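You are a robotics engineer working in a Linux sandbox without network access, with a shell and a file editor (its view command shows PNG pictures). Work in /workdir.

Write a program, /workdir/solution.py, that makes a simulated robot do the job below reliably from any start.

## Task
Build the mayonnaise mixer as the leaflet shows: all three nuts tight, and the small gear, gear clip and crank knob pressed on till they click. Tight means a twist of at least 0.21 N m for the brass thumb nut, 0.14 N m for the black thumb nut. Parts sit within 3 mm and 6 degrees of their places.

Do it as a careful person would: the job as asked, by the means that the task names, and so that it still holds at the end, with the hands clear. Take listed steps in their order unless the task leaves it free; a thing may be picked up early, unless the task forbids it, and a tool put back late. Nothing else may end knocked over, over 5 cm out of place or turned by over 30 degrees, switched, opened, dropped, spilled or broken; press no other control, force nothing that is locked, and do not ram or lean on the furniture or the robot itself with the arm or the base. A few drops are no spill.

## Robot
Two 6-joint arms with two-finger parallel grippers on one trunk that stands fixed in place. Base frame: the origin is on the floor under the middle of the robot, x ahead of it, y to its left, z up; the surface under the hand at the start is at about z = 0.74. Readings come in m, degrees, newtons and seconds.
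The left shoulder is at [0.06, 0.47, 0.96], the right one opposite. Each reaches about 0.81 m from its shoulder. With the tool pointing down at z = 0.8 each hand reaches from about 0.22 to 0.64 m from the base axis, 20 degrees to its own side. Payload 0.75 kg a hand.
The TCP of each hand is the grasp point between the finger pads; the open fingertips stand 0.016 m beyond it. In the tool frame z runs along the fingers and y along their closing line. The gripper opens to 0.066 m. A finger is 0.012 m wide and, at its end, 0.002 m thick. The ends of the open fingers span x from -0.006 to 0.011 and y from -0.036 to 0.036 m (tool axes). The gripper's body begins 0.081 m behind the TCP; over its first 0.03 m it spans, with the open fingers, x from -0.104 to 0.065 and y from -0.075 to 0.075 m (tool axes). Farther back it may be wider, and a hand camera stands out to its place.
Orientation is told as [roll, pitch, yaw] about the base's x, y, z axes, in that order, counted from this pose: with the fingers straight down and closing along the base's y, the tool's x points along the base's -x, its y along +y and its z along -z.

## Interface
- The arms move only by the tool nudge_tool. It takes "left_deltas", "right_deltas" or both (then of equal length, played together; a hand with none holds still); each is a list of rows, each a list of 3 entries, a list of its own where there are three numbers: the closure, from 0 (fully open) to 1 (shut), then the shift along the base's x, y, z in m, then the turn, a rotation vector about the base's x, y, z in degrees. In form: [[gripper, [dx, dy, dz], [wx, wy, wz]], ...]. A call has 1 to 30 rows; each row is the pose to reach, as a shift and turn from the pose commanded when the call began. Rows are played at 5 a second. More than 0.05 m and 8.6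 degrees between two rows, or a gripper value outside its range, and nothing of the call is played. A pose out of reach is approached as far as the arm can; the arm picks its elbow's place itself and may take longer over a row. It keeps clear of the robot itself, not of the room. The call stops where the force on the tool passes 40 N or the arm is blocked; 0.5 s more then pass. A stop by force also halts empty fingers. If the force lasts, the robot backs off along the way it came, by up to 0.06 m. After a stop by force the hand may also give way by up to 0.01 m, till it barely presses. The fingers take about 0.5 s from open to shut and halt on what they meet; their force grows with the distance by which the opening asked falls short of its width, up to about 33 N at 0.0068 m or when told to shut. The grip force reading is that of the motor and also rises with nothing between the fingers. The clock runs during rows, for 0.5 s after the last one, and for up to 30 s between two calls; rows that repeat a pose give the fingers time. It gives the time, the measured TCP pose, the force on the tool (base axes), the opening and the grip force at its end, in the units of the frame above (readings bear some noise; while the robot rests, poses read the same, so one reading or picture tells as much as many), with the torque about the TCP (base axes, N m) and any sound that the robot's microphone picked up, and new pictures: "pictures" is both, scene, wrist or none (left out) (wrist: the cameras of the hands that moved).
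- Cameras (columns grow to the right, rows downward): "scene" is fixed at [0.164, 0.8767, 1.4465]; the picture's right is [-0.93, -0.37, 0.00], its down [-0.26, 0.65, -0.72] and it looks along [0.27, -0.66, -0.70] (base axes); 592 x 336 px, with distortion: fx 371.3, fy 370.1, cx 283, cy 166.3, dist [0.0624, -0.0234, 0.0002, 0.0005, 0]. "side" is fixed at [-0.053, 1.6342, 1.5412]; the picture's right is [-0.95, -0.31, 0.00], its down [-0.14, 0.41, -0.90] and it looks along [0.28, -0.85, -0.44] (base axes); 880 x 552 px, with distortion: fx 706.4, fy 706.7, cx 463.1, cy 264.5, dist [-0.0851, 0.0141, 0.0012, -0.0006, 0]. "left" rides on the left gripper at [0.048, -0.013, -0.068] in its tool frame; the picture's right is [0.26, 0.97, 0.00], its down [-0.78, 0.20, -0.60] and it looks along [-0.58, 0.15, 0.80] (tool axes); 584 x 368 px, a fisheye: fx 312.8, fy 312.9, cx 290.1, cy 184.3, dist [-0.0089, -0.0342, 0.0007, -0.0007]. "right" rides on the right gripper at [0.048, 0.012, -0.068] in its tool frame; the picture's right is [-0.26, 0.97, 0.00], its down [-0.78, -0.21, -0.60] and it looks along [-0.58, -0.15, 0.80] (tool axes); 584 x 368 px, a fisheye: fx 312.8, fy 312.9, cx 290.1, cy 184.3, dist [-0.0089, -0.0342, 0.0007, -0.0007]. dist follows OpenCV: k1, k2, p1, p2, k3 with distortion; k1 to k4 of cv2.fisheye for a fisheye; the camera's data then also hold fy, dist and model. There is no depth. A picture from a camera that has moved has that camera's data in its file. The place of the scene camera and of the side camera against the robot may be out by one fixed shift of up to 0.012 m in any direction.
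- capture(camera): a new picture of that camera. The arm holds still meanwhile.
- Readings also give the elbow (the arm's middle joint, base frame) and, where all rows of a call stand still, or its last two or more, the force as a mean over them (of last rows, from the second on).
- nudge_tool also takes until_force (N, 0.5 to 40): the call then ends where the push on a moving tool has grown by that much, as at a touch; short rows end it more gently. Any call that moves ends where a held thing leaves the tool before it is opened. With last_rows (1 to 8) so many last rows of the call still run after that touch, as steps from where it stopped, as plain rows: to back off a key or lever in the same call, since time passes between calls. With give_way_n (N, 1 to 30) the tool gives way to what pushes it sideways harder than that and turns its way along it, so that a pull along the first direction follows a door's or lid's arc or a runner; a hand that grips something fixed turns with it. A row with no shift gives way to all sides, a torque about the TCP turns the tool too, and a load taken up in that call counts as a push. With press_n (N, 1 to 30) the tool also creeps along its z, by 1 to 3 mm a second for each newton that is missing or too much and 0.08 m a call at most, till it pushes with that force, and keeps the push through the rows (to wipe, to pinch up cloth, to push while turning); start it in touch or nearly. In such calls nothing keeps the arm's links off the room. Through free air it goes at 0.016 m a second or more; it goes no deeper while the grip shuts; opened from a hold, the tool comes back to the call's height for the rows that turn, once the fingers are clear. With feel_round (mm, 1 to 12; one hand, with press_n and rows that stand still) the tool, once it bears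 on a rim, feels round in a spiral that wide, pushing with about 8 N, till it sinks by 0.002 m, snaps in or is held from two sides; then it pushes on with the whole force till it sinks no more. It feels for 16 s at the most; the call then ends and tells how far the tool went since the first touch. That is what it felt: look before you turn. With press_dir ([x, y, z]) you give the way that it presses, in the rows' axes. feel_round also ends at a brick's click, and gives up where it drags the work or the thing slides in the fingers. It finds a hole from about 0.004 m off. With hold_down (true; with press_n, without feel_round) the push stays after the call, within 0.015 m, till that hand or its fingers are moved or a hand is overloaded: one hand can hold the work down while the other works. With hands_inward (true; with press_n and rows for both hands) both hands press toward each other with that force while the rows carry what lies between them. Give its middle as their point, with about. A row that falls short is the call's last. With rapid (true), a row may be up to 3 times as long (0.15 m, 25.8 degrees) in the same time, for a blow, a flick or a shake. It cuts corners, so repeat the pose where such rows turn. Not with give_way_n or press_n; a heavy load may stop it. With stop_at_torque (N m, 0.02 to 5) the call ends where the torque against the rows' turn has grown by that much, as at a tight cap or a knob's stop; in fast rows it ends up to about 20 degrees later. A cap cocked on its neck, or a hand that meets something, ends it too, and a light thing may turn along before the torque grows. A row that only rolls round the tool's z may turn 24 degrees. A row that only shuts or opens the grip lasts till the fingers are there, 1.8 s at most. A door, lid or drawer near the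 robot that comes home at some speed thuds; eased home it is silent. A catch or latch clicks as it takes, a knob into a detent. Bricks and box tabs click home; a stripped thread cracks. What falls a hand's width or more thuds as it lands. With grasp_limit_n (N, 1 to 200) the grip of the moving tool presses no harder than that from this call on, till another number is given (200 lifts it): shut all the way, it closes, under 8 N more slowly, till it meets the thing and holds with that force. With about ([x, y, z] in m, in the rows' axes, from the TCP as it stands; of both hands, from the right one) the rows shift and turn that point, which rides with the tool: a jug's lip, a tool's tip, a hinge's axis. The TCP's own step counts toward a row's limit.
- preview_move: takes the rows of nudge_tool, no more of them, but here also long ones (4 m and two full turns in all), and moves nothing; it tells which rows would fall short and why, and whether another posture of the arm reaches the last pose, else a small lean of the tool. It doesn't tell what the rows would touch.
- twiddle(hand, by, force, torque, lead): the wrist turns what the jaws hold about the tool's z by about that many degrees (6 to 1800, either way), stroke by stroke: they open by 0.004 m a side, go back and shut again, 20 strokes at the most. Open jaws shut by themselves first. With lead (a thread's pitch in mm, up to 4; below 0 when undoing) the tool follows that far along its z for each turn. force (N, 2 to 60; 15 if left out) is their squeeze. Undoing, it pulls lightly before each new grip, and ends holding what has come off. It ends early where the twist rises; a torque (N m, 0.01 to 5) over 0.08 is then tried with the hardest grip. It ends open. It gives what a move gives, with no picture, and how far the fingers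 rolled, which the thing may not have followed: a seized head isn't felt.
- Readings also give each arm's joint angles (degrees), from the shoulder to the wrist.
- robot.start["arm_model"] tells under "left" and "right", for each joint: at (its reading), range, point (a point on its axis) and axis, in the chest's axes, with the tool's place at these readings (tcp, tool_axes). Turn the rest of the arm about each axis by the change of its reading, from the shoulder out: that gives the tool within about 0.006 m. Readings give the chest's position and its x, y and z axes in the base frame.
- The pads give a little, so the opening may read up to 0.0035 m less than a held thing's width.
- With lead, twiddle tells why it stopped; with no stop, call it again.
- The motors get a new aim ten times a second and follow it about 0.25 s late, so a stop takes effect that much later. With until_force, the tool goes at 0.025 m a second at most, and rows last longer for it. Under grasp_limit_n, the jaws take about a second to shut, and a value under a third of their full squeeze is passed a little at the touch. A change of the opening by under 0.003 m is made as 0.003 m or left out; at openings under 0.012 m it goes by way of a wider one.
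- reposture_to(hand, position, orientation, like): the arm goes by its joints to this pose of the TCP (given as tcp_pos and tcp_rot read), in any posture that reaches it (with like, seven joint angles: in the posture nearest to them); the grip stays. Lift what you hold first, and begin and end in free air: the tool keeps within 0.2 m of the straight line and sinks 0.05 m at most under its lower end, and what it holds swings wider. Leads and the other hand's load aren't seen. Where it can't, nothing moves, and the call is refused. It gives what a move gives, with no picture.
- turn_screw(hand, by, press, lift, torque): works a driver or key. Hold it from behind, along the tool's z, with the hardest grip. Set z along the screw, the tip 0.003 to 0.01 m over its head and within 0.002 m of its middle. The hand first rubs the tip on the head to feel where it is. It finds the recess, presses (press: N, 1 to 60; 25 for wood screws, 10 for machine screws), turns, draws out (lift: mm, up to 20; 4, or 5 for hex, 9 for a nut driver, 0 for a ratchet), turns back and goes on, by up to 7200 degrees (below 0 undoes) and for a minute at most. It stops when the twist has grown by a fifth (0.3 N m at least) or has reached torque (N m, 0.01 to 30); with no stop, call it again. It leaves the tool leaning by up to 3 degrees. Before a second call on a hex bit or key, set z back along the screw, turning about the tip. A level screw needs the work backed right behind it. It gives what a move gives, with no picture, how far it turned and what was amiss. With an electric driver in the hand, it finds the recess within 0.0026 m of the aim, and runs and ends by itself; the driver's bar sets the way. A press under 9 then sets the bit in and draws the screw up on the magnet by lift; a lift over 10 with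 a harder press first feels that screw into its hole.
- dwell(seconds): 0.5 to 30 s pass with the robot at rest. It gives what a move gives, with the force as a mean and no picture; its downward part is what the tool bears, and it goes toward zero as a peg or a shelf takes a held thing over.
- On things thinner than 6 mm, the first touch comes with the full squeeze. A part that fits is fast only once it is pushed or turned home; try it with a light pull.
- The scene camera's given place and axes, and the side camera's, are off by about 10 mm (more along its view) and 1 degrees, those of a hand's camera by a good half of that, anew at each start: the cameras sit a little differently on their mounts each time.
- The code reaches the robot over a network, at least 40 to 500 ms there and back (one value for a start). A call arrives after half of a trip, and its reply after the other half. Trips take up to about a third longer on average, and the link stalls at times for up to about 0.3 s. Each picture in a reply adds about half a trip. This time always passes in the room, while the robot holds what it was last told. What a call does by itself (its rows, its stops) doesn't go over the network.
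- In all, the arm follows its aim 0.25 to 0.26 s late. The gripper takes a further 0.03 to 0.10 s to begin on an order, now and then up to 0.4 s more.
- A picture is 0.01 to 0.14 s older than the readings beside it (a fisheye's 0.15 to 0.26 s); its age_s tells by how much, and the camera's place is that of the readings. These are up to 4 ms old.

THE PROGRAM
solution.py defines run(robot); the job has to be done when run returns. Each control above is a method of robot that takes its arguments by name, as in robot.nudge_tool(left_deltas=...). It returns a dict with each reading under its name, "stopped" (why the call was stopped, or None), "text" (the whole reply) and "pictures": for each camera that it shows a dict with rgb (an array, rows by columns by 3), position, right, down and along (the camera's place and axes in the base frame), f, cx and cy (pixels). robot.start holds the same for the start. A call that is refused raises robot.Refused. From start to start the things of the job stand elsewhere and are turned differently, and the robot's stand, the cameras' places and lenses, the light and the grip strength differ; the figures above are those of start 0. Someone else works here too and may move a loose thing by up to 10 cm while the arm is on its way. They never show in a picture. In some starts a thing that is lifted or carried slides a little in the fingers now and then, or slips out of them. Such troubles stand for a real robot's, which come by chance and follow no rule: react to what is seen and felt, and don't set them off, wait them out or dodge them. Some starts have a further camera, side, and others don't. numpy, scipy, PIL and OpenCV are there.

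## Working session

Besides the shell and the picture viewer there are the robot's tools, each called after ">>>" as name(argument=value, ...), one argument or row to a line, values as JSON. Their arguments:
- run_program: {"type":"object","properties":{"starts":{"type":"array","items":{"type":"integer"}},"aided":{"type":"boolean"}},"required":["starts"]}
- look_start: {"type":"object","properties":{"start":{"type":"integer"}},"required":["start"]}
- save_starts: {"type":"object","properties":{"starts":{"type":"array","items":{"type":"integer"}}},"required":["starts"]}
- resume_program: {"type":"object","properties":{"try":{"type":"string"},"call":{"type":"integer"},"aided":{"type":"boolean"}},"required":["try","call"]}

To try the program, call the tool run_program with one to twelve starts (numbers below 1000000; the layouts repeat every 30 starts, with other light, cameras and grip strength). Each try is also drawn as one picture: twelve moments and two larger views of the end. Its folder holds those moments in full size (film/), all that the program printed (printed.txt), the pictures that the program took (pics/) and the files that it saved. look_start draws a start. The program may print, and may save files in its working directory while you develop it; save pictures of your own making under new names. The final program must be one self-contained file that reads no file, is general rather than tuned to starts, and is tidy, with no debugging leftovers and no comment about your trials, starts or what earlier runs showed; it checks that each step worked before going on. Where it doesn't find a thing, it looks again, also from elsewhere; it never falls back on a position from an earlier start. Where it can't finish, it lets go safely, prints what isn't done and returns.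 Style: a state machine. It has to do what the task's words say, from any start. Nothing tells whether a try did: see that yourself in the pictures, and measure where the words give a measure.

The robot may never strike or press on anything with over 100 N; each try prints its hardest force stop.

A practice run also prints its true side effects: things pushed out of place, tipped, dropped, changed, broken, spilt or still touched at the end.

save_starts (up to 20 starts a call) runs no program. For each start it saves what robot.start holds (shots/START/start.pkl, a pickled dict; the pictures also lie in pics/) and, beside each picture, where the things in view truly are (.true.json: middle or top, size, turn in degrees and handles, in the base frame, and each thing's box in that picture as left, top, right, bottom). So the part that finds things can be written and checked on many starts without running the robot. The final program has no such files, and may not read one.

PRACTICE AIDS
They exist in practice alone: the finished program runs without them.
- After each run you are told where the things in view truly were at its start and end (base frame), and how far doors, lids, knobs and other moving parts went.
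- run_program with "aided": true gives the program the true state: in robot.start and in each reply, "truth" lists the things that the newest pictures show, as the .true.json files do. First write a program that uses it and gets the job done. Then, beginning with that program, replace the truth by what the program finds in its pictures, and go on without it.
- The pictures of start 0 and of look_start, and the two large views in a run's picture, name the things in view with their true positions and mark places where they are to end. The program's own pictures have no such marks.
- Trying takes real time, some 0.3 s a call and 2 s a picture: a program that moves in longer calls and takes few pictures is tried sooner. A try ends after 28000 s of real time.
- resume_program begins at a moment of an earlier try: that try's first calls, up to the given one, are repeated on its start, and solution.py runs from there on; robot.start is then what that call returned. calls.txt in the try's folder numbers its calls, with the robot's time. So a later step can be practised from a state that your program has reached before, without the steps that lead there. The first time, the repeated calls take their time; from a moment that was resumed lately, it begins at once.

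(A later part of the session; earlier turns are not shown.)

>>> run_program(
  starts=[50,51,54,58,59,60,61,62,63,67,85,87],
  aided=true,
)

```text
start 50: the program ran to its end; ended at 1599 s after 594 calls; force stops 0; side effects: none; picture: runs/024_start50/film.png
truly, at the start (base frame, m): mixer jar middle [0.475, 0.038, 0.789], turned -90.0 degrees; beater middle [0.31, 0.022, 0.808], turned 179.0 degrees; splash collar middle [0.475, 0.183, 0.759], turned -90.0 degrees; gear deck middle [0.455, -0.402, 0.785], turned -90.0 degrees; middle gear middle [0.672, -0.423, 0.745], turned 30.0 degrees; large gear middle [0.299, -0.342, 0.763], turned -90.0 degrees; oil dripper middle [0.455, 0.28, 0.766], turned -88.0 degrees; drip needle middle [0.335, 0.116, 0.758], turned -1.0 degrees; lemon dripper middle [0.345, 0.236, 0.778], turned 47.0 degrees; drip needle middle [0.392, 0.146, 0.758], turned 170.0 degrees; brass thumb nut middle [0.274, -0.459, 0.759], turned -130.0 degrees; brass thumb nut middle [0.281, -0.539, 0.759], turned 130.0 degrees; small gear middle [0.495, -0.324, 0.762], turned -90.0 degrees; gear clip middle [0.311, -0.198, 0.759], turned 35.0 degrees; black thumb nut middle [0.294, -0.134, 0.759], turned -93.0 degrees; crank knob middle [0.29, -0.087, 0.781], turned -90.0 degrees
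truly, at the end (base frame, m): mixer jar middle [0.415, -0.151, 0.807], turned -149.0 degrees; beater middle [0.415, -0.152, 0.831], turned -168.0 degrees; splash collar middle [0.416, -0.151, 0.845], turned -46.0 degrees; gear deck middle [0.449, -0.152, 0.881], turned -90.0 degrees; middle gear middle [0.448, -0.152, 0.875], turned 38.0 degrees; large gear middle [0.508, -0.153, 0.881], turned -90.0 degrees; oil dripper middle [0.387, -0.129, 0.885], turned -27.0 degrees; drip needle middle [0.389, -0.176, 0.899], turned -138.0 degrees; lemon dripper middle [0.387, -0.177, 0.885], turned 107.0 degrees; drip needle middle [0.387, -0.13, 0.899], turned 26.0 degrees; brass thumb nut middle [0.4, -0.067, 0.877], turned 165.0 degrees; brass thumb nut middle [0.4, -0.237, 0.877], turned 142.0 degrees; small gear middle [0.415, -0.152, 0.881], turned -45.0 degrees; gear clip middle [0.448, -0.152, 0.888], turned 95.0 degrees; black thumb nut middle [0.509, -0.152, 0.9], turned -96.0 degrees; crank knob middle [0.537, -0.153, 0.906], turned -60.0 degrees
Setback: the middle gear is not where it was.
built

start 51: the program ran to its end; ended at 1785 s after 686 calls; force stops 0; side effects: none; picture: runs/024_start51/film.png
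truly, at the start (base frame, m): mixer jar middle [0.525, -0.012, 0.789], turned -90.0 degrees; beater middle [0.328, -0.016, 0.808], turned 67.0 degrees; splash collar middle [0.549, 0.173, 0.759], turned 69.0 degrees; gear deck middle [0.505, -0.452, 0.785], turned -90.0 degrees; middle gear middle [0.666, -0.519, 0.745], turned -156.0 degrees; large gear middle [0.349, -0.392, 0.763], turned -90.0 degrees; oil dripper middle [0.381, 0.229, 0.766], turned 173.0 degrees; drip needle middle [0.367, 0.093, 0.758], turned 178.0 degrees; lemon dripper middle [0.433, 0.238, 0.766], turned 111.0 degrees; drip needle middle [0.336, 0.089, 0.758], turned 138.0 degrees; brass thumb nut middle [0.316, -0.494, 0.759], turned -86.0 degrees; brass thumb nut middle [0.322, -0.309, 0.759], turned 64.0 degrees; small gear middle [0.614, -0.16, 0.75], turned 78.0 degrees; gear clip middle [0.35, -0.24, 0.759], turned -14.0 degrees; black thumb nut middle [0.348, -0.188, 0.759], turned 39.0 degrees; crank knob middle [0.34, -0.137, 0.781], turned -90.0 degrees
truly, at the end (base frame, m): mixer jar middle [0.466, -0.202, 0.807], turned -74.0 degrees; beater middle [0.466, -0.202, 0.831], turned 45.0 degrees; splash collar middle [0.466, -0.202, 0.845], turned 70.0 degrees; gear deck middle [0.499, -0.203, 0.881], turned -90.0 degrees; middle gear middle [0.497, -0.203, 0.875], turned -153.0 degrees; large gear middle [0.558, -0.203, 0.881], turned -94.0 degrees; oil dripper middle [0.437, -0.18, 0.885], turned 89.0 degrees; drip needle middle [0.438, -0.179, 0.899], turned 5.0 degrees; lemon dripper middle [0.437, -0.227, 0.885], turned 61.0 degrees; drip needle middle [0.435, -0.227, 0.899], turned 14.0 degrees; brass thumb nut middle [0.45, -0.287, 0.877], turned -72.0 degrees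; brass thumb nut middle [0.45, -0.117, 0.877], turned 33.0 degrees; small gear middle [0.614, -0.16, 0.75], turned 78.0 degrees; gear clip middle [0.498, -0.203, 0.888], turned 134.0 degrees; black thumb nut middle [0.559, -0.203, 0.9], turned 49.0 degrees; crank knob middle [0.587, -0.205, 0.906], turned -62.0 degrees
Setback: there is no way to take the small gear.
Setback: there is no way to take the small gear.
Setback: there is no way to take the small gear.
Setback: there is no way to take the small gear.
Setback: there is no way to take the small gear.
Setback: there is no way to take the small gear.
Setback: there is no way to take the small gear.
Setback: the needle is not where it was.
Setback: the needle is not where it was.
Setback: the needle is not where it was.
Not done: ['small gear']

start 54: the program ran to its end; ended at 1851 s after 714 calls; force stops 0; side effects: none; picture: runs/024_start54/film.png
truly, at the start (base frame, m): mixer jar middle [0.65, 0.232, 0.789], turned -157.0 degrees; beater middle [0.512, 0.195, 0.808], turned -172.0 degrees; splash collar middle [0.666, 0.421, 0.754], turned -55.0 degrees; gear deck middle [0.605, -0.252, 0.785], turned -90.0 degrees; middle gear middle [0.758, -0.357, 0.745], turned -50.0 degrees; large gear middle [0.449, -0.192, 0.763], turned -90.0 degrees; oil dripper middle [0.498, 0.467, 0.754], turned -16.0 degrees; drip needle middle [0.414, 0.388, 0.756], turned -16.0 degrees; lemon dripper middle [0.421, 0.298, 0.778], turned -9.0 degrees; drip needle middle [0.539, 0.395, 0.758], turned -93.0 degrees; brass thumb nut middle [0.511, -0.39, 0.759], turned -149.0 degrees; brass thumb nut middle [0.406, -0.283, 0.759], turned -7.0 degrees; small gear middle [0.621, -0.386, 0.762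], turned 24.0 degrees; gear clip middle [0.44, -0.067, 0.759], turned -90.0 degrees; black thumb nut middle [0.44, -0.002, 0.759], turned -90.0 degrees; crank knob middle [0.44, 0.063, 0.781], turned -90.0 degrees
truly, at the end (base frame, m): mixer jar middle [0.565, -0.004, 0.807], turned 143.0 degrees; beater middle [0.565, -0.004, 0.831], turned -105.0 degrees; splash collar middle [0.564, -0.004, 0.845], turned -133.0 degrees; gear deck middle [0.6, -0.003, 0.881], turned -90.0 degrees; middle gear middle [0.64, -0.07, 0.775], turned 165.0 degrees; large gear middle [0.449, -0.191, 0.763], turned -90.0 degrees; oil dripper middle [0.538, 0.022, 0.885], turned -43.0 degrees; drip needle middle [0.535, -0.026, 0.899], turned 61.0 degrees; lemon dripper middle [0.537, -0.027, 0.885], turned 94.0 degrees; drip needle middle [0.538, 0.023, 0.899], turned -149.0 degrees; brass thumb nut middle [0.55, -0.089, 0.877], turned -42.0 degrees; brass thumb nut middle [0.55, 0.081, 0.877], turned 67.0 degrees; small gear middle [0.565, -0.004, 0.881], turned 86.0 degrees; gear clip middle [0.598, -0.003, 0.888], turned -42.0 degrees; black thumb nut middle [0.716, -0.033, 0.747], turned -65.0 degrees; crank knob middle [0.478, -0.192, 0.788], turned -63.0 degrees
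Setback: the right arm did not get through (stopped in row 14 (right hand): the held thing left the tool; the commanded pose is now the measured one).
Setback: there is no way to take the middle gear.
Setback: there is no way to take the middle gear.
Setback: there is no way to take the middle gear.
Setback: there is no way to take the middle gear.
Setback: there is no way to take the middle gear.
Setback: there is no way to move the large gear.
Setback: there is no way to move the large gear.
Setback: there is no way to move the large gear.
Setback: there is no way to move the large gear.
Setback: there is no way to move the large gear.
Setback: there is no way to move the large gear.
Setback: the black nut does not go on.
Setback: the black nut is not in its place.
Setback: the black nut is not in its place.
Setback: there is no way to take the black nut.
Setback: there is no way to take the black nut.
Setback: there is no way to take the black nut.
Setback: the lemon dripper is not where it was.
Setback: the needle is not where it was.
Setback: the needle is not where it was.
Not done: ['middle gear', 'large gear', 'black nut']

start 58: the program ran to its end; ended at 1518 s after 618 calls; force stops 0; side effects: none; picture: runs/024_start58/film.png
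truly, at the start (base frame, m): mixer jar middle [0.475, 0.038, 0.789], turned -90.0 degrees; beater middle [0.299, 0.018, 0.808], turned -64.0 degrees; splash collar middle [0.499, 0.188, 0.759], turned -3.0 degrees; gear deck middle [0.455, -0.402, 0.785], turned -90.0 degrees; middle gear middle [0.461, -0.595, 0.745], turned -21.0 degrees; large gear middle [0.299, -0.342, 0.763], turned -90.0 degrees; oil dripper middle [0.313, 0.331, 0.754], turned 165.0 degrees; drip needle middle [0.413, 0.264, 0.753], turned 170.0 degrees; lemon dripper middle [0.472, 0.283, 0.766], turned 79.0 degrees; drip needle middle [0.262, 0.11, 0.758], turned 169.0 degrees; brass thumb nut middle [0.297, -0.563, 0.75], turned 83.0 degrees; brass thumb nut middle [0.297, -0.418, 0.759], turned 157.0 degrees; small gear middle [0.555, -0.564, 0.75], turned 58.0 degrees; gear clip middle [0.29, -0.217, 0.759], turned -90.0 degrees; black thumb nut middle [0.29, -0.152, 0.759], turned -90.0 degrees; crank knob middle [0.29, -0.087, 0.781], turned -90.0 degrees
truly, at the end (base frame, m): mixer jar middle [0.415, -0.151, 0.807], turned -71.0 degrees; beater middle [0.415, -0.151, 0.831], turned -56.0 degrees; splash collar middle [0.414, -0.15, 0.845], turned 47.0 degrees; gear deck middle [0.449, -0.152, 0.881], turned -90.0 degrees; middle gear middle [0.448, -0.152, 0.875], turned 9.0 degrees; large gear middle [0.509, -0.152, 0.881], turned -95.0 degrees; oil dripper middle [0.387, -0.128, 0.885], turned 99.0 degrees; drip needle middle [0.388, -0.126, 0.899], turned -134.0 degrees; lemon dripper middle [0.386, -0.176, 0.885], turned 107.0 degrees; drip needle middle [0.386, -0.174, 0.899], turned 4.0 degrees; brass thumb nut middle [0.4, -0.237, 0.877], turned -171.0 degrees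; brass thumb nut middle [0.4, -0.067, 0.877], turned 169.0 degrees; small gear middle [0.415, -0.151, 0.881], turned 143.0 degrees; gear clip middle [0.448, -0.152, 0.888], turned 105.0 degrees; black thumb nut middle [0.508, -0.152, 0.9], turned -105.0 degrees; crank knob middle [0.537, -0.154, 0.906], turned -76.0 degrees
Setback: the left hand did not get through (stopped in row 7 (left hand): the held thing left the tool; the commanded pose is now the measured one).
Setback: the black nut does not go on.
built

start 59: the program ran to its end; ended at 1822 s after 792 calls; force stops 0; side effects: none; picture: runs/024_start59/film.png
truly, at the start (base frame, m): mixer jar middle [0.525, 0.088, 0.789], turned -90.0 degrees; beater middle [0.335, 0.084, 0.808], turned -146.0 degrees; splash collar middle [0.42, 0.338, 0.753], turned -168.0 degrees; gear deck middle [0.505, -0.352, 0.785], turned -90.0 degrees; middle gear middle [0.515, -0.422, 0.757], turned -67.0 degrees; large gear middle [0.459, -0.517, 0.76], turned 179.0 degrees; oil dripper middle [0.525, 0.194, 0.778], turned 22.0 degrees; drip needle middle [0.374, 0.221, 0.758], turned -154.0 degrees; lemon dripper middle [0.321, 0.319, 0.766], turned 8.0 degrees; drip needle middle [0.561, 0.285, 0.758], turned 101.0 degrees; brass thumb nut middle [0.297, -0.411, 0.759], turned 31.0 degrees; brass thumb nut middle [0.318, -0.498, 0.759], turned -49.0 degrees; small gear middle [0.615, -0.145, 0.75], turned 136.0 degrees; gear clip middle [0.335, -0.051, 0.759], turned -83.0 degrees; black thumb nut middle [0.357, -0.106, 0.759], turned 101.0 degrees; crank knob middle [0.356, 0.009, 0.763], turned 54.0 degrees
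truly, at the end (base frame, m): mixer jar middle [0.465, -0.101, 0.807], turned -128.0 degrees; beater middle [0.465, -0.101, 0.831], turned -152.0 degrees; splash collar middle [0.465, -0.101, 0.845], turned 13.0 degrees; gear deck middle [0.499, -0.102, 0.881], turned -90.0 degrees; middle gear middle [0.497, -0.102, 0.875], turned -80.0 degrees; large gear middle [0.557, -0.101, 0.881], turned -94.0 degrees; oil dripper middle [0.436, -0.077, 0.885], turned 45.0 degrees; drip needle middle [0.464, 0.261, 0.792], turned 130.0 degrees; lemon dripper middle [0.462, 0.261, 0.778], turned 73.0 degrees; drip needle middle [0.434, -0.078, 0.899], turned 88.0 degrees; brass thumb nut middle [0.449, -0.016, 0.877], turned 161.0 degrees; brass thumb nut middle [0.449, -0.186, 0.877], turned -47.0 degrees; small gear middle [0.465, -0.101, 0.881], turned 175.0 degrees; gear clip middle [0.497, -0.102, 0.888], turned -66.0 degrees; black thumb nut middle [0.558, -0.102, 0.9], turned 157.0 degrees; crank knob middle [0.586, -0.103, 0.906], turned -129.0 degrees
Setback: the left hand did not get through (stopped in row 7 (left hand): the held thing left the tool; the commanded pose is now the measured one).
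Setback: the middle gear is not where it was.
Setback: the lemon dripper does not go home.
Setback: the lemon dripper does not go home.
Setback: the lemon dripper does not go home.
Setback: the lemon dripper does not go home.
Setback: the lemon dripper does not go on.
Setback: the lemon dripper does not go on.
Not done: ['lemon dripper']

start 60: the program ran to its end; ended at 2071 s after 905 calls; force stops 0; side effects: none; picture: runs/024_start60/film.png
truly, at the start (base frame, m): mixer jar middle [0.525, 0.238, 0.789], turned -90.0 degrees; beater middle [0.336, 0.233, 0.808], turned 26.0 degrees; splash collar middle [0.545, 0.384, 0.759], turned -7.0 degrees; gear deck middle [0.505, -0.202, 0.785], turned -90.0 degrees; middle gear middle [0.506, -0.262, 0.757], turned 103.0 degrees; large gear middle [0.321, -0.149, 0.763], turned -94.0 degrees; oil dripper middle [0.439, 0.346, 0.778], turned 125.0 degrees; drip needle middle [0.434, 0.47, 0.746], turned 47.0 degrees; lemon dripper middle [0.387, 0.407, 0.778], turned -72.0 degrees; drip needle middle [0.417, 0.585, 0.746], turned 17.0 degrees; brass thumb nut middle [0.3, -0.275, 0.759], turned -39.0 degrees; brass thumb nut middle [0.489, -0.363, 0.75], turned 66.0 degrees; small gear middle [0.545, -0.124, 0.762], turned -90.0 degrees; gear clip middle [0.34, -0.017, 0.759], turned -90.0 degrees; black thumb nut middle [0.34, 0.048, 0.759], turned -90.0 degrees; crank knob middle [0.349, 0.092, 0.762], turned 117.0 degrees
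truly, at the end (base frame, m): mixer jar middle [0.466, 0.05, 0.807], turned -136.0 degrees; beater middle [0.466, 0.05, 0.831], turned -42.0 degrees; splash collar middle [0.466, 0.05, 0.845], turned -98.0 degrees; gear deck middle [0.501, 0.049, 0.881], turned -90.0 degrees; middle gear middle [0.499, 0.048, 0.875], turned 4.0 degrees; large gear middle [0.56, 0.05, 0.881], turned -88.0 degrees; oil dripper middle [0.438, 0.074, 0.885], turned 90.0 degrees; drip needle middle [0.437, 0.025, 0.899], turned -26.0 degrees; lemon dripper middle [0.438, 0.024, 0.885], turned -44.0 degrees; drip needle middle [0.437, 0.073, 0.899], turned 147.0 degrees; brass thumb nut middle [0.451, 0.134, 0.877], turned -154.0 degrees; brass thumb nut middle [0.452, -0.036, 0.877], turned -159.0 degrees; small gear middle [0.466, 0.05, 0.881], turned -72.0 degrees; gear clip middle [0.499, 0.049, 0.888], turned -90.0 degrees; black thumb nut middle [0.56, 0.049, 0.9], turned 5.0 degrees; crank knob middle [0.589, 0.051, 0.906], turned -139.0 degrees
Setback: the brass nut does not get tight.
Setback: the brass nut does not get tight.
Setback: the large gear does not go home.
built

start 61: the program ran to its end; ended at 1866 s after 885 calls; force stops 0; side effects: none; picture: runs/024_start61/film.png
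truly, at the start (base frame, m): mixer jar middle [0.575, 0.138, 0.789], turned -90.0 degrees; beater middle [0.374, 0.113, 0.808], turned 111.0 degrees; splash collar middle [0.612, 0.306, 0.759], turned -25.0 degrees; gear deck middle [0.555, -0.302, 0.785], turned -90.0 degrees; middle gear middle [0.564, -0.35, 0.757], turned 147.0 degrees; large gear middle [0.399, -0.242, 0.763], turned -90.0 degrees; oil dripper middle [0.441, 0.34, 0.778], turned 109.0 degrees; drip needle middle [0.512, 0.317, 0.758], turned -53.0 degrees; lemon dripper middle [0.388, 0.252, 0.778], turned -123.0 degrees; drip needle middle [0.483, 0.201, 0.758], turned 136.0 degrees; brass thumb nut middle [0.354, -0.158, 0.759], turned 64.0 degrees; brass thumb nut middle [0.412, -0.443, 0.759], turned -180.0 degrees; small gear middle [0.595, -0.224, 0.762], turned -90.0 degrees; gear clip middle [0.39, -0.117, 0.759], turned -90.0 degrees; black thumb nut middle [0.39, -0.052, 0.759], turned -90.0 degrees; crank knob middle [0.39, 0.013, 0.781], turned -90.0 degrees
truly, at the end (base frame, m): mixer jar middle [0.512, -0.06, 0.807], turned -93.0 degrees; beater middle [0.513, -0.06, 0.831], turned -61.0 degrees; splash collar middle [0.51, -0.059, 0.845], turned -115.0 degrees; gear deck middle [0.548, -0.064, 0.881], turned -95.0 degrees; middle gear middle [0.547, -0.063, 0.875], turned -96.0 degrees; large gear middle [0.607, -0.069, 0.881], turned -142.0 degrees; oil dripper middle [0.489, -0.034, 0.885], turned 178.0 degrees; drip needle middle [0.488, -0.033, 0.899], turned -1.0 degrees; lemon dripper middle [0.484, -0.083, 0.885], turned 87.0 degrees; drip needle middle [0.485, -0.085, 0.899], turned 55.0 degrees; brass thumb nut middle [0.506, 0.025, 0.877], turned 133.0 degrees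; brass thumb nut middle [0.491, -0.144, 0.877], turned -123.0 degrees; small gear middle [0.514, -0.061, 0.881], turned 134.0 degrees; gear clip middle [0.547, -0.063, 0.888], turned -35.0 degrees; black thumb nut middle [0.607, -0.069, 0.9], turned -38.0 degrees; crank knob middle [0.625, -0.092, 0.906], turned -58.0 degrees
Setback: the fingers missed the black nut.
Setback: the oil dripper is not where it was.
Setback: the lemon dripper is not where it was.
Setback: the needle is not where it was.
Setback: the needle is not where it was.
built

start 62: the program ran to its end; ended at 1768 s after 759 calls; force stops 0; side effects: none; picture: runs/024_start62/film.png
truly, at the start (base frame, m): mixer jar middle [0.532, 0.145, 0.789], turned 171.0 degrees; beater middle [0.38, 0.154, 0.808], turned -86.0 degrees; splash collar middle [0.626, 0.317, 0.757], turned 57.0 degrees; gear deck middle [0.555, -0.302, 0.785], turned -90.0 degrees; middle gear middle [0.584, -0.423, 0.757], turned 96.0 degrees; large gear middle [0.392, -0.343, 0.763], turned 83.0 degrees; oil dripper middle [0.482, 0.386, 0.766], turned -13.0 degrees; drip needle middle [0.482, 0.342, 0.757], turned 60.0 degrees; lemon dripper middle [0.416, 0.221, 0.778], turned 180.0 degrees; drip needle middle [0.381, 0.327, 0.758], turned 38.0 degrees; brass thumb nut middle [0.346, -0.146, 0.759], turned 95.0 degrees; brass thumb nut middle [0.349, -0.436, 0.759], turned 129.0 degrees; small gear middle [0.595, -0.224, 0.762], turned -90.0 degrees; gear clip middle [0.39, -0.117, 0.759], turned -90.0 degrees; black thumb nut middle [0.39, -0.052, 0.759], turned -90.0 degrees; crank knob middle [0.396, 0.077, 0.762], turned -6.0 degrees
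truly, at the end (base frame, m): mixer jar middle [0.508, -0.06, 0.807], turned 108.0 degrees; beater middle [0.508, -0.061, 0.831], turned -101.0 degrees; splash collar middle [0.506, -0.06, 0.845], turned -5.0 degrees; gear deck middle [0.543, -0.063, 0.881], turned -94.0 degrees; middle gear middle [0.541, -0.063, 0.875], turned 60.0 degrees; large gear middle [0.602, -0.067, 0.881], turned -92.0 degrees; oil dripper middle [0.482, -0.035, 0.885], turned -138.0 degrees; drip needle middle [0.48, -0.081, 0.899], turned 10.0 degrees; lemon dripper middle [0.48, -0.083, 0.885], turned 42.0 degrees; drip needle middle [0.482, -0.033, 0.899], turned -30.0 degrees; brass thumb nut middle [0.488, -0.146, 0.877], turned 53.0 degrees; brass thumb nut middle [0.446, -0.37, 0.759], turned 160.0 degrees; small gear middle [0.508, -0.061, 0.881], turned -85.0 degrees; gear clip middle [0.542, -0.063, 0.888], turned -32.0 degrees; black thumb nut middle [0.602, -0.068, 0.9], turned -49.0 degrees; crank knob middle [0.631, -0.068, 0.906], turned 175.0 degrees
Setback: the right hand did not get through (stopped in row 7 (right hand): the held thing left the tool; the commanded pose is now the measured one).
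Setback: there is no way to take the brass nut.
Setback: there is no way to take the brass nut.
Setback: there is no way to take the brass nut.
Setback: there is no way to take the brass nut.
Setback: there is no way to take the brass nut.
Setback: the brass nut is not where it was.
Setback: the right arm did not get through (stopped in row 5 (right hand): the held thing left the tool; the commanded pose is now the measured one).
Setback: the fingers missed the black nut.
Setback: the oil dripper is not where it was.
Setback: the needle is not where it was.
Setback: the needle is not where it was.
Not done: ['brass nut']

start 63: the program ran to its end; ended at 1636 s after 718 calls; force stops 0; side effects: none; picture: runs/024_start63/film.png
truly, at the start (base frame, m): mixer jar middle [0.495, 0.182, 0.789], turned -6.0 degrees; beater middle [0.343, 0.159, 0.808], turned 159.0 degrees; splash collar middle [0.587, 0.34, 0.755], turned -80.0 degrees; gear deck middle [0.505, -0.302, 0.785], turned -90.0 degrees; middle gear middle [0.668, -0.434, 0.745], turned 31.0 degrees; large gear middle [0.349, -0.242, 0.763], turned -90.0 degrees; oil dripper middle [0.413, 0.408, 0.754], turned 10.0 degrees; drip needle middle [0.297, 0.279, 0.755], turned -116.0 degrees; lemon dripper middle [0.343, 0.365, 0.766], turned 131.0 degrees; drip needle middle [0.501, 0.392, 0.746], turned 41.0 degrees; brass thumb nut middle [0.299, -0.38, 0.759], turned -149.0 degrees; brass thumb nut middle [0.313, -0.163, 0.759], turned 83.0 degrees; small gear middle [0.545, -0.224, 0.762], turned -90.0 degrees; gear clip middle [0.356, -0.139, 0.759], turned 43.0 degrees; black thumb nut middle [0.34, -0.052, 0.759], turned -90.0 degrees; crank knob middle [0.376, 0.081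, 0.762], turned -178.0 degrees
truly, at the end (base frame, m): mixer jar middle [0.465, -0.055, 0.807], turned -83.0 degrees; beater middle [0.465, -0.054, 0.831], turned 65.0 degrees; splash collar middle [0.464, -0.055, 0.845], turned -158.0 degrees; gear deck middle [0.501, -0.055, 0.881], turned -91.0 degrees; middle gear middle [0.499, -0.054, 0.875], turned 27.0 degrees; large gear middle [0.559, -0.056, 0.881], turned -94.0 degrees; oil dripper middle [0.439, -0.03, 0.885], turned -46.0 degrees; drip needle middle [0.439, -0.078, 0.899], turned 13.0 degrees; lemon dripper middle [0.438, -0.078, 0.885], turned -113.0 degrees; drip needle middle [0.44, -0.031, 0.899], turned 116.0 degrees; brass thumb nut middle [0.449, -0.139, 0.877], turned -163.0 degrees; brass thumb nut middle [0.453, 0.031, 0.877], turned 141.0 degrees; small gear middle [0.465, -0.054, 0.881], turned -99.0 degrees; gear clip middle [0.499, -0.055, 0.888], turned 86.0 degrees; black thumb nut middle [0.56, -0.056, 0.9], turned -31.0 degrees; crank knob middle [0.588, -0.058, 0.906], turned -105.0 degrees
built

start 67: the program ran to its end; ended at 1761 s after 783 calls; force stops 0; side effects: none; picture: runs/024_start67/film.png
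truly, at the start (base frame, m): mixer jar middle [0.575, 0.188, 0.789], turned -90.0 degrees; beater middle [0.375, 0.151, 0.808], turned -65.0 degrees; splash collar middle [0.56, 0.316, 0.759], turned 1.0 degrees; gear deck middle [0.555, -0.252, 0.785], turned -90.0 degrees; middle gear middle [0.611, -0.304, 0.757], turned 99.0 degrees; large gear middle [0.42, -0.194, 0.763], turned 0.0 degrees; oil dripper middle [0.46, 0.422, 0.766], turned -148.0 degrees; drip needle middle [0.466, 0.286, 0.758], turned -113.0 degrees; lemon dripper middle [0.421, 0.271, 0.778], turned 75.0 degrees; drip needle middle [0.346, 0.4, 0.754], turned 20.0 degrees; brass thumb nut middle [0.346, -0.084, 0.759], turned -53.0 degrees; brass thumb nut middle [0.367, -0.412, 0.75], turned 159.0 degrees; small gear middle [0.595, -0.174, 0.762], turned -90.0 degrees; gear clip middle [0.413, -0.089, 0.759], turned 5.0 degrees; black thumb nut middle [0.407, -0.041, 0.759], turned -149.0 degrees; crank knob middle [0.407, 0.075, 0.762], turned 148.0 degrees
truly, at the end (base frame, m): mixer jar middle [0.519, -0.002, 0.807], turned -150.0 degrees; beater middle [0.519, -0.002, 0.831], turned 26.0 degrees; splash collar middle [0.52, -0.003, 0.845], turned 30.0 degrees; gear deck middle [0.553, -0.001, 0.881], turned -90.0 degrees; middle gear middle [0.552, -0.002, 0.875], turned 58.0 degrees; large gear middle [0.612, -0.001, 0.881], turned -94.0 degrees; oil dripper middle [0.49, 0.022, 0.885], turned -104.0 degrees; drip needle middle [0.49, -0.026, 0.899], turned 104.0 degrees; lemon dripper middle [0.491, -0.025, 0.885], turned 163.0 degrees; drip needle middle [0.491, 0.021, 0.899], turned 34.0 degrees; brass thumb nut middle [0.503, 0.083, 0.877], turned -52.0 degrees; brass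 thumb nut middle [0.504, -0.087, 0.877], turned -79.0 degrees; small gear middle [0.519, -0.001, 0.881], turned -80.0 degrees; gear clip middle [0.552, -0.001, 0.888], turned 4.0 degrees; black thumb nut middle [0.612, -0.001, 0.908], turned -166.0 degrees; crank knob middle [0.64, -0.002, 0.906], turned 112.0 degrees
Setback: the brass nut does not get tight.
Setback: the large gear is not in its place.
Setback: the black nut does not go on.
Setback: there is no room to turn the black nut.
Setback: there is no room to turn the black nut.
Setback: there is no room to turn the black nut.
Setback: there is no room to turn the black nut.
Setback: there is no room to turn the black nut.
Setback: the fingers missed the knob.
Not done: ['black nut']

start 85: the program ran to its end; ended at 1646 s after 720 calls; force stops 0; side effects: none; picture: runs/024_start85/film.png
truly, at the start (base frame, m): mixer jar middle [0.561, 0.187, 0.789], turned 93.0 degrees; beater middle [0.322, 0.163, 0.808], turned -95.0 degrees; splash collar middle [0.562, 0.335, 0.759], turned 95.0 degrees; gear deck middle [0.505, -0.252, 0.785], turned -90.0 degrees; middle gear middle [0.52, -0.188, 0.757], turned 38.0 degrees; large gear middle [0.349, -0.192, 0.763], turned -90.0 degrees; oil dripper middle [0.396, 0.243, 0.778], turned -144.0 degrees; drip needle middle [0.325, 0.401, 0.753], turned -59.0 degrees; lemon dripper middle [0.406, 0.385, 0.778], turned 1.0 degrees; drip needle middle [0.385, 0.415, 0.746], turned 99.0 degrees; brass thumb nut middle [0.296, -0.294, 0.759], turned 104.0 degrees; brass thumb nut middle [0.44, -0.388, 0.759], turned -58.0 degrees; small gear middle [0.606, -0.384, 0.756], turned 175.0 degrees; gear clip middle [0.34, -0.067, 0.759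], turned -90.0 degrees; black thumb nut middle [0.34, -0.002, 0.759], turned -90.0 degrees; crank knob middle [0.34, 0.063, 0.781], turned -90.0 degrees
truly, at the end (base frame, m): mixer jar middle [0.468, -0.003, 0.807], turned 64.0 degrees; beater middle [0.467, -0.003, 0.831], turned -176.0 degrees; splash collar middle [0.467, -0.002, 0.845], turned 125.0 degrees; gear deck middle [0.501, -0.002, 0.881], turned -89.0 degrees; middle gear middle [0.499, -0.002, 0.875], turned -10.0 degrees; large gear middle [0.56, -0.001, 0.881], turned -85.0 degrees; oil dripper middle [0.439, 0.021, 0.885], turned -87.0 degrees; drip needle middle [0.438, -0.028, 0.899], turned 90.0 degrees; lemon dripper middle [0.439, -0.027, 0.885], turned 121.0 degrees; drip needle middle [0.438, 0.02, 0.899], turned 92.0 degrees; brass thumb nut middle [0.451, 0.083, 0.877], turned 14.0 degrees; brass thumb nut middle [0.453, -0.087, 0.877], turned -24.0 degrees; small gear middle [0.467, -0.003, 0.881], turned -174.0 degrees; gear clip middle [0.5, -0.002, 0.889], turned -90.0 degrees; black thumb nut middle [0.56, -0.001, 0.9], turned -104.0 degrees; crank knob middle [0.589, 0.002, 0.906], turned -154.0 degrees
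built

start 87: the program ran to its end; ended at 1509 s after 639 calls; force stops 0; side effects: none; picture: runs/024_start87/film.png
truly, at the start (base frame, m): mixer jar middle [0.509, 0.154, 0.789], turned -39.0 degrees; beater middle [0.335, 0.128, 0.808], turned -90.0 degrees; splash collar middle [0.475, 0.356, 0.757], turned -8.0 degrees; gear deck middle [0.455, -0.302, 0.785], turned -90.0 degrees; middle gear middle [0.496, -0.254, 0.757], turned -79.0 degrees; large gear middle [0.271, -0.319, 0.763], turned -96.0 degrees; oil dripper middle [0.298, 0.325, 0.778], turned 172.0 degrees; drip needle middle [0.444, 0.25, 0.758], turned 176.0 degrees; lemon dripper middle [0.386, 0.277, 0.766], turned -24.0 degrees; drip needle middle [0.231, 0.372, 0.77], turned 31.0 degrees; brass thumb nut middle [0.336, -0.447, 0.759], turned -1.0 degrees; brass thumb nut middle [0.407, -0.46, 0.754], turned -27.0 degrees; small gear middle [0.576, -0.315, 0.75], turned -123.0 degrees; gear clip middle [0.306, -0.137, 0.759], turned -106.0 degrees; black thumb nut middle [0.29, -0.052, 0.759], turned -90.0 degrees; crank knob middle [0.29, 0.013, 0.781], turned -90.0 degrees
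truly, at the end (base frame, m): mixer jar middle [0.415, -0.051, 0.807], turned -103.0 degrees; beater middle [0.415, -0.051, 0.831], turned -162.0 degrees; splash collar middle [0.413, -0.052, 0.845], turned -122.0 degrees; gear deck middle [0.45, -0.052, 0.881], turned -90.0 degrees; middle gear middle [0.448, -0.052, 0.875], turned -70.0 degrees; large gear middle [0.508, -0.052, 0.881], turned -89.0 degrees; oil dripper middle [0.387, -0.027, 0.885], turned -7.0 degrees; drip needle middle [0.387, -0.075, 0.899], turned 15.0 degrees; lemon dripper middle [0.388, -0.077, 0.885], turned 135.0 degrees; drip needle middle [0.386, -0.028, 0.899], turned 137.0 degrees; brass thumb nut middle [0.4, 0.033, 0.877], turned -108.0 degrees; brass thumb nut middle [0.401, -0.137, 0.877], turned 82.0 degrees; small gear middle [0.415, -0.051, 0.881], turned -85.0 degrees; gear clip middle [0.448, -0.052, 0.888], turned -30.0 degrees; black thumb nut middle [0.509, -0.052, 0.9], turned -42.0 degrees; crank knob middle [0.537, -0.051, 0.906], turned -44.0 degrees
Setback: the beater does not go on.
built
```

```bash
cd /workdir
grep -E "STATE|SETBACK|CHECK" runs/024_start50/log.txt | grep -v turn_nut | cut -c1-170 | tail -60
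```

```text
[400 1090s cpu122] CHECK large gear 0.68 816 [-0.24 -0.37 -0.46] 0.13 TRUE [ 93  -1 129] z [118 141] tilt 0
[400 1090s cpu122] STATE choose_part large gear
[400 1090s cpu122] STATE look_at_part black nut
[402 1102s cpu122] STATE plan_move black nut
[402 1102s cpu123] STATE take_part black nut
[408 1112s cpu123] STATE carry_part black nut
[410 1118s cpu123] STATE fit_part black nut
[412 1121s cpu123] STATE start_nut black nut
[416 1129s cpu123] STATE check_part black nut
[418 1134s cpu124] CHECK black nut 0.7 341 [-1.26 -0.37  6.98] 0.95 TRUE [ 94   0 155] z [148 163] tilt 0
[418 1134s cpu124] STATE reach_for_nut black nut
[481 1326s cpu125] STATE check_part black nut
[483 1331s cpu125] CHECK black nut 0.71 341 [-0.55 -0.55 -0.71] 1.1 TRUE [ 94   0 148] z [141 156] tilt 0
[483 1331s cpu125] STATE choose_part black nut
[483 1331s cpu125] STATE look_at_part knob
[485 1338s cpu126] STATE plan_move knob
[485 1338s cpu127] STATE take_part knob
[490 1352s cpu127] STATE carry_part knob
[492 1357s cpu127] STATE fit_part knob
[495 1361s cpu127] STATE press_part knob
[502 1371s cpu127] STATE check_part knob
[504 1377s cpu128] CHECK knob 0.67 369 [ 0.01  1.67 -1.99] 0.25 TRUE [122  -1 154] z [128 180] tilt 0
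[504 1377s cpu128] STATE choose_part knob
[504 1377s cpu128] STATE look_at_part oil dripper
[507 1389s cpu128] STATE plan_move oil dripper
[507 1389s cpu129] STATE take_part oil dripper
[513 1400s cpu129] STATE carry_part oil dripper
[515 1406s cpu129] STATE fit_part oil dripper
[519 1411s cpu129] STATE seat_part oil dripper
[523 1417s cpu129] STATE check_part oil dripper
[526 1428s cpu130] CHECK oil dripper 0.88 374 [ 1.83 -0.87 -2.81] 0.57 TRUE [-28  23 133] z [107 160] tilt 0
[526 1428s cpu130] STATE choose_part oil dripper
[526 1428s cpu130] STATE look_at_part lemon dripper
[529 1438s cpu130] STATE plan_move lemon dripper
[529 1438s cpu131] STATE take_part lemon dripper
[534 1448s cpu131] STATE carry_part lemon dripper
[536 1455s cpu131] STATE fit_part lemon dripper
[542 1463s cpu131] STATE seat_part lemon dripper
[545 1467s cpu131] STATE check_part lemon dripper
[548 1479s cpu131] CHECK lemon dripper 0.84 374 [ 1.49  1.43 -2.66] 0.46 TRUE [-28 -24 133] z [107 160] tilt 0
[548 1479s cpu131] STATE choose_part lemon dripper
[548 1479s cpu131] STATE look_at_part needle
[551 1491s cpu133] STATE plan_move needle
[551 1491s cpu133] STATE take_part needle
[556 1502s cpu133] STATE carry_part needle
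[558 1508s cpu134] STATE fit_part needle
[561 1514s cpu134] STATE seat_part needle
[566 1522s cpu134] STATE check_part needle
[569 1532s cpu134] CHECK needle 0.61 268 [-0.26  1.21  1.19] 4.21 TRUE [-28  22 147] z [116 178] tilt 3
[569 1532s cpu134] STATE choose_part needle
[569 1532s cpu134] STATE look_at_part needle
[572 1544s cpu135] STATE plan_move needle
[573 1550s cpu135] STATE take_part needle
[581 1565s cpu136] STATE carry_part needle
[583 1573s cpu136] STATE fit_part needle
[585 1578s cpu136] STATE seat_part needle
[591 1591s cpu136] STATE check_part needle
[593 1596s cpu136] CHECK needle 0.61 268 [-2.13 -1.93  0.05] 3.96 TRUE [-26 -24 147] z [117 178] tilt 3
[593 1596s cpu136] STATE choose_part needle
[593 1596s cpu136] STATE finish needle
```

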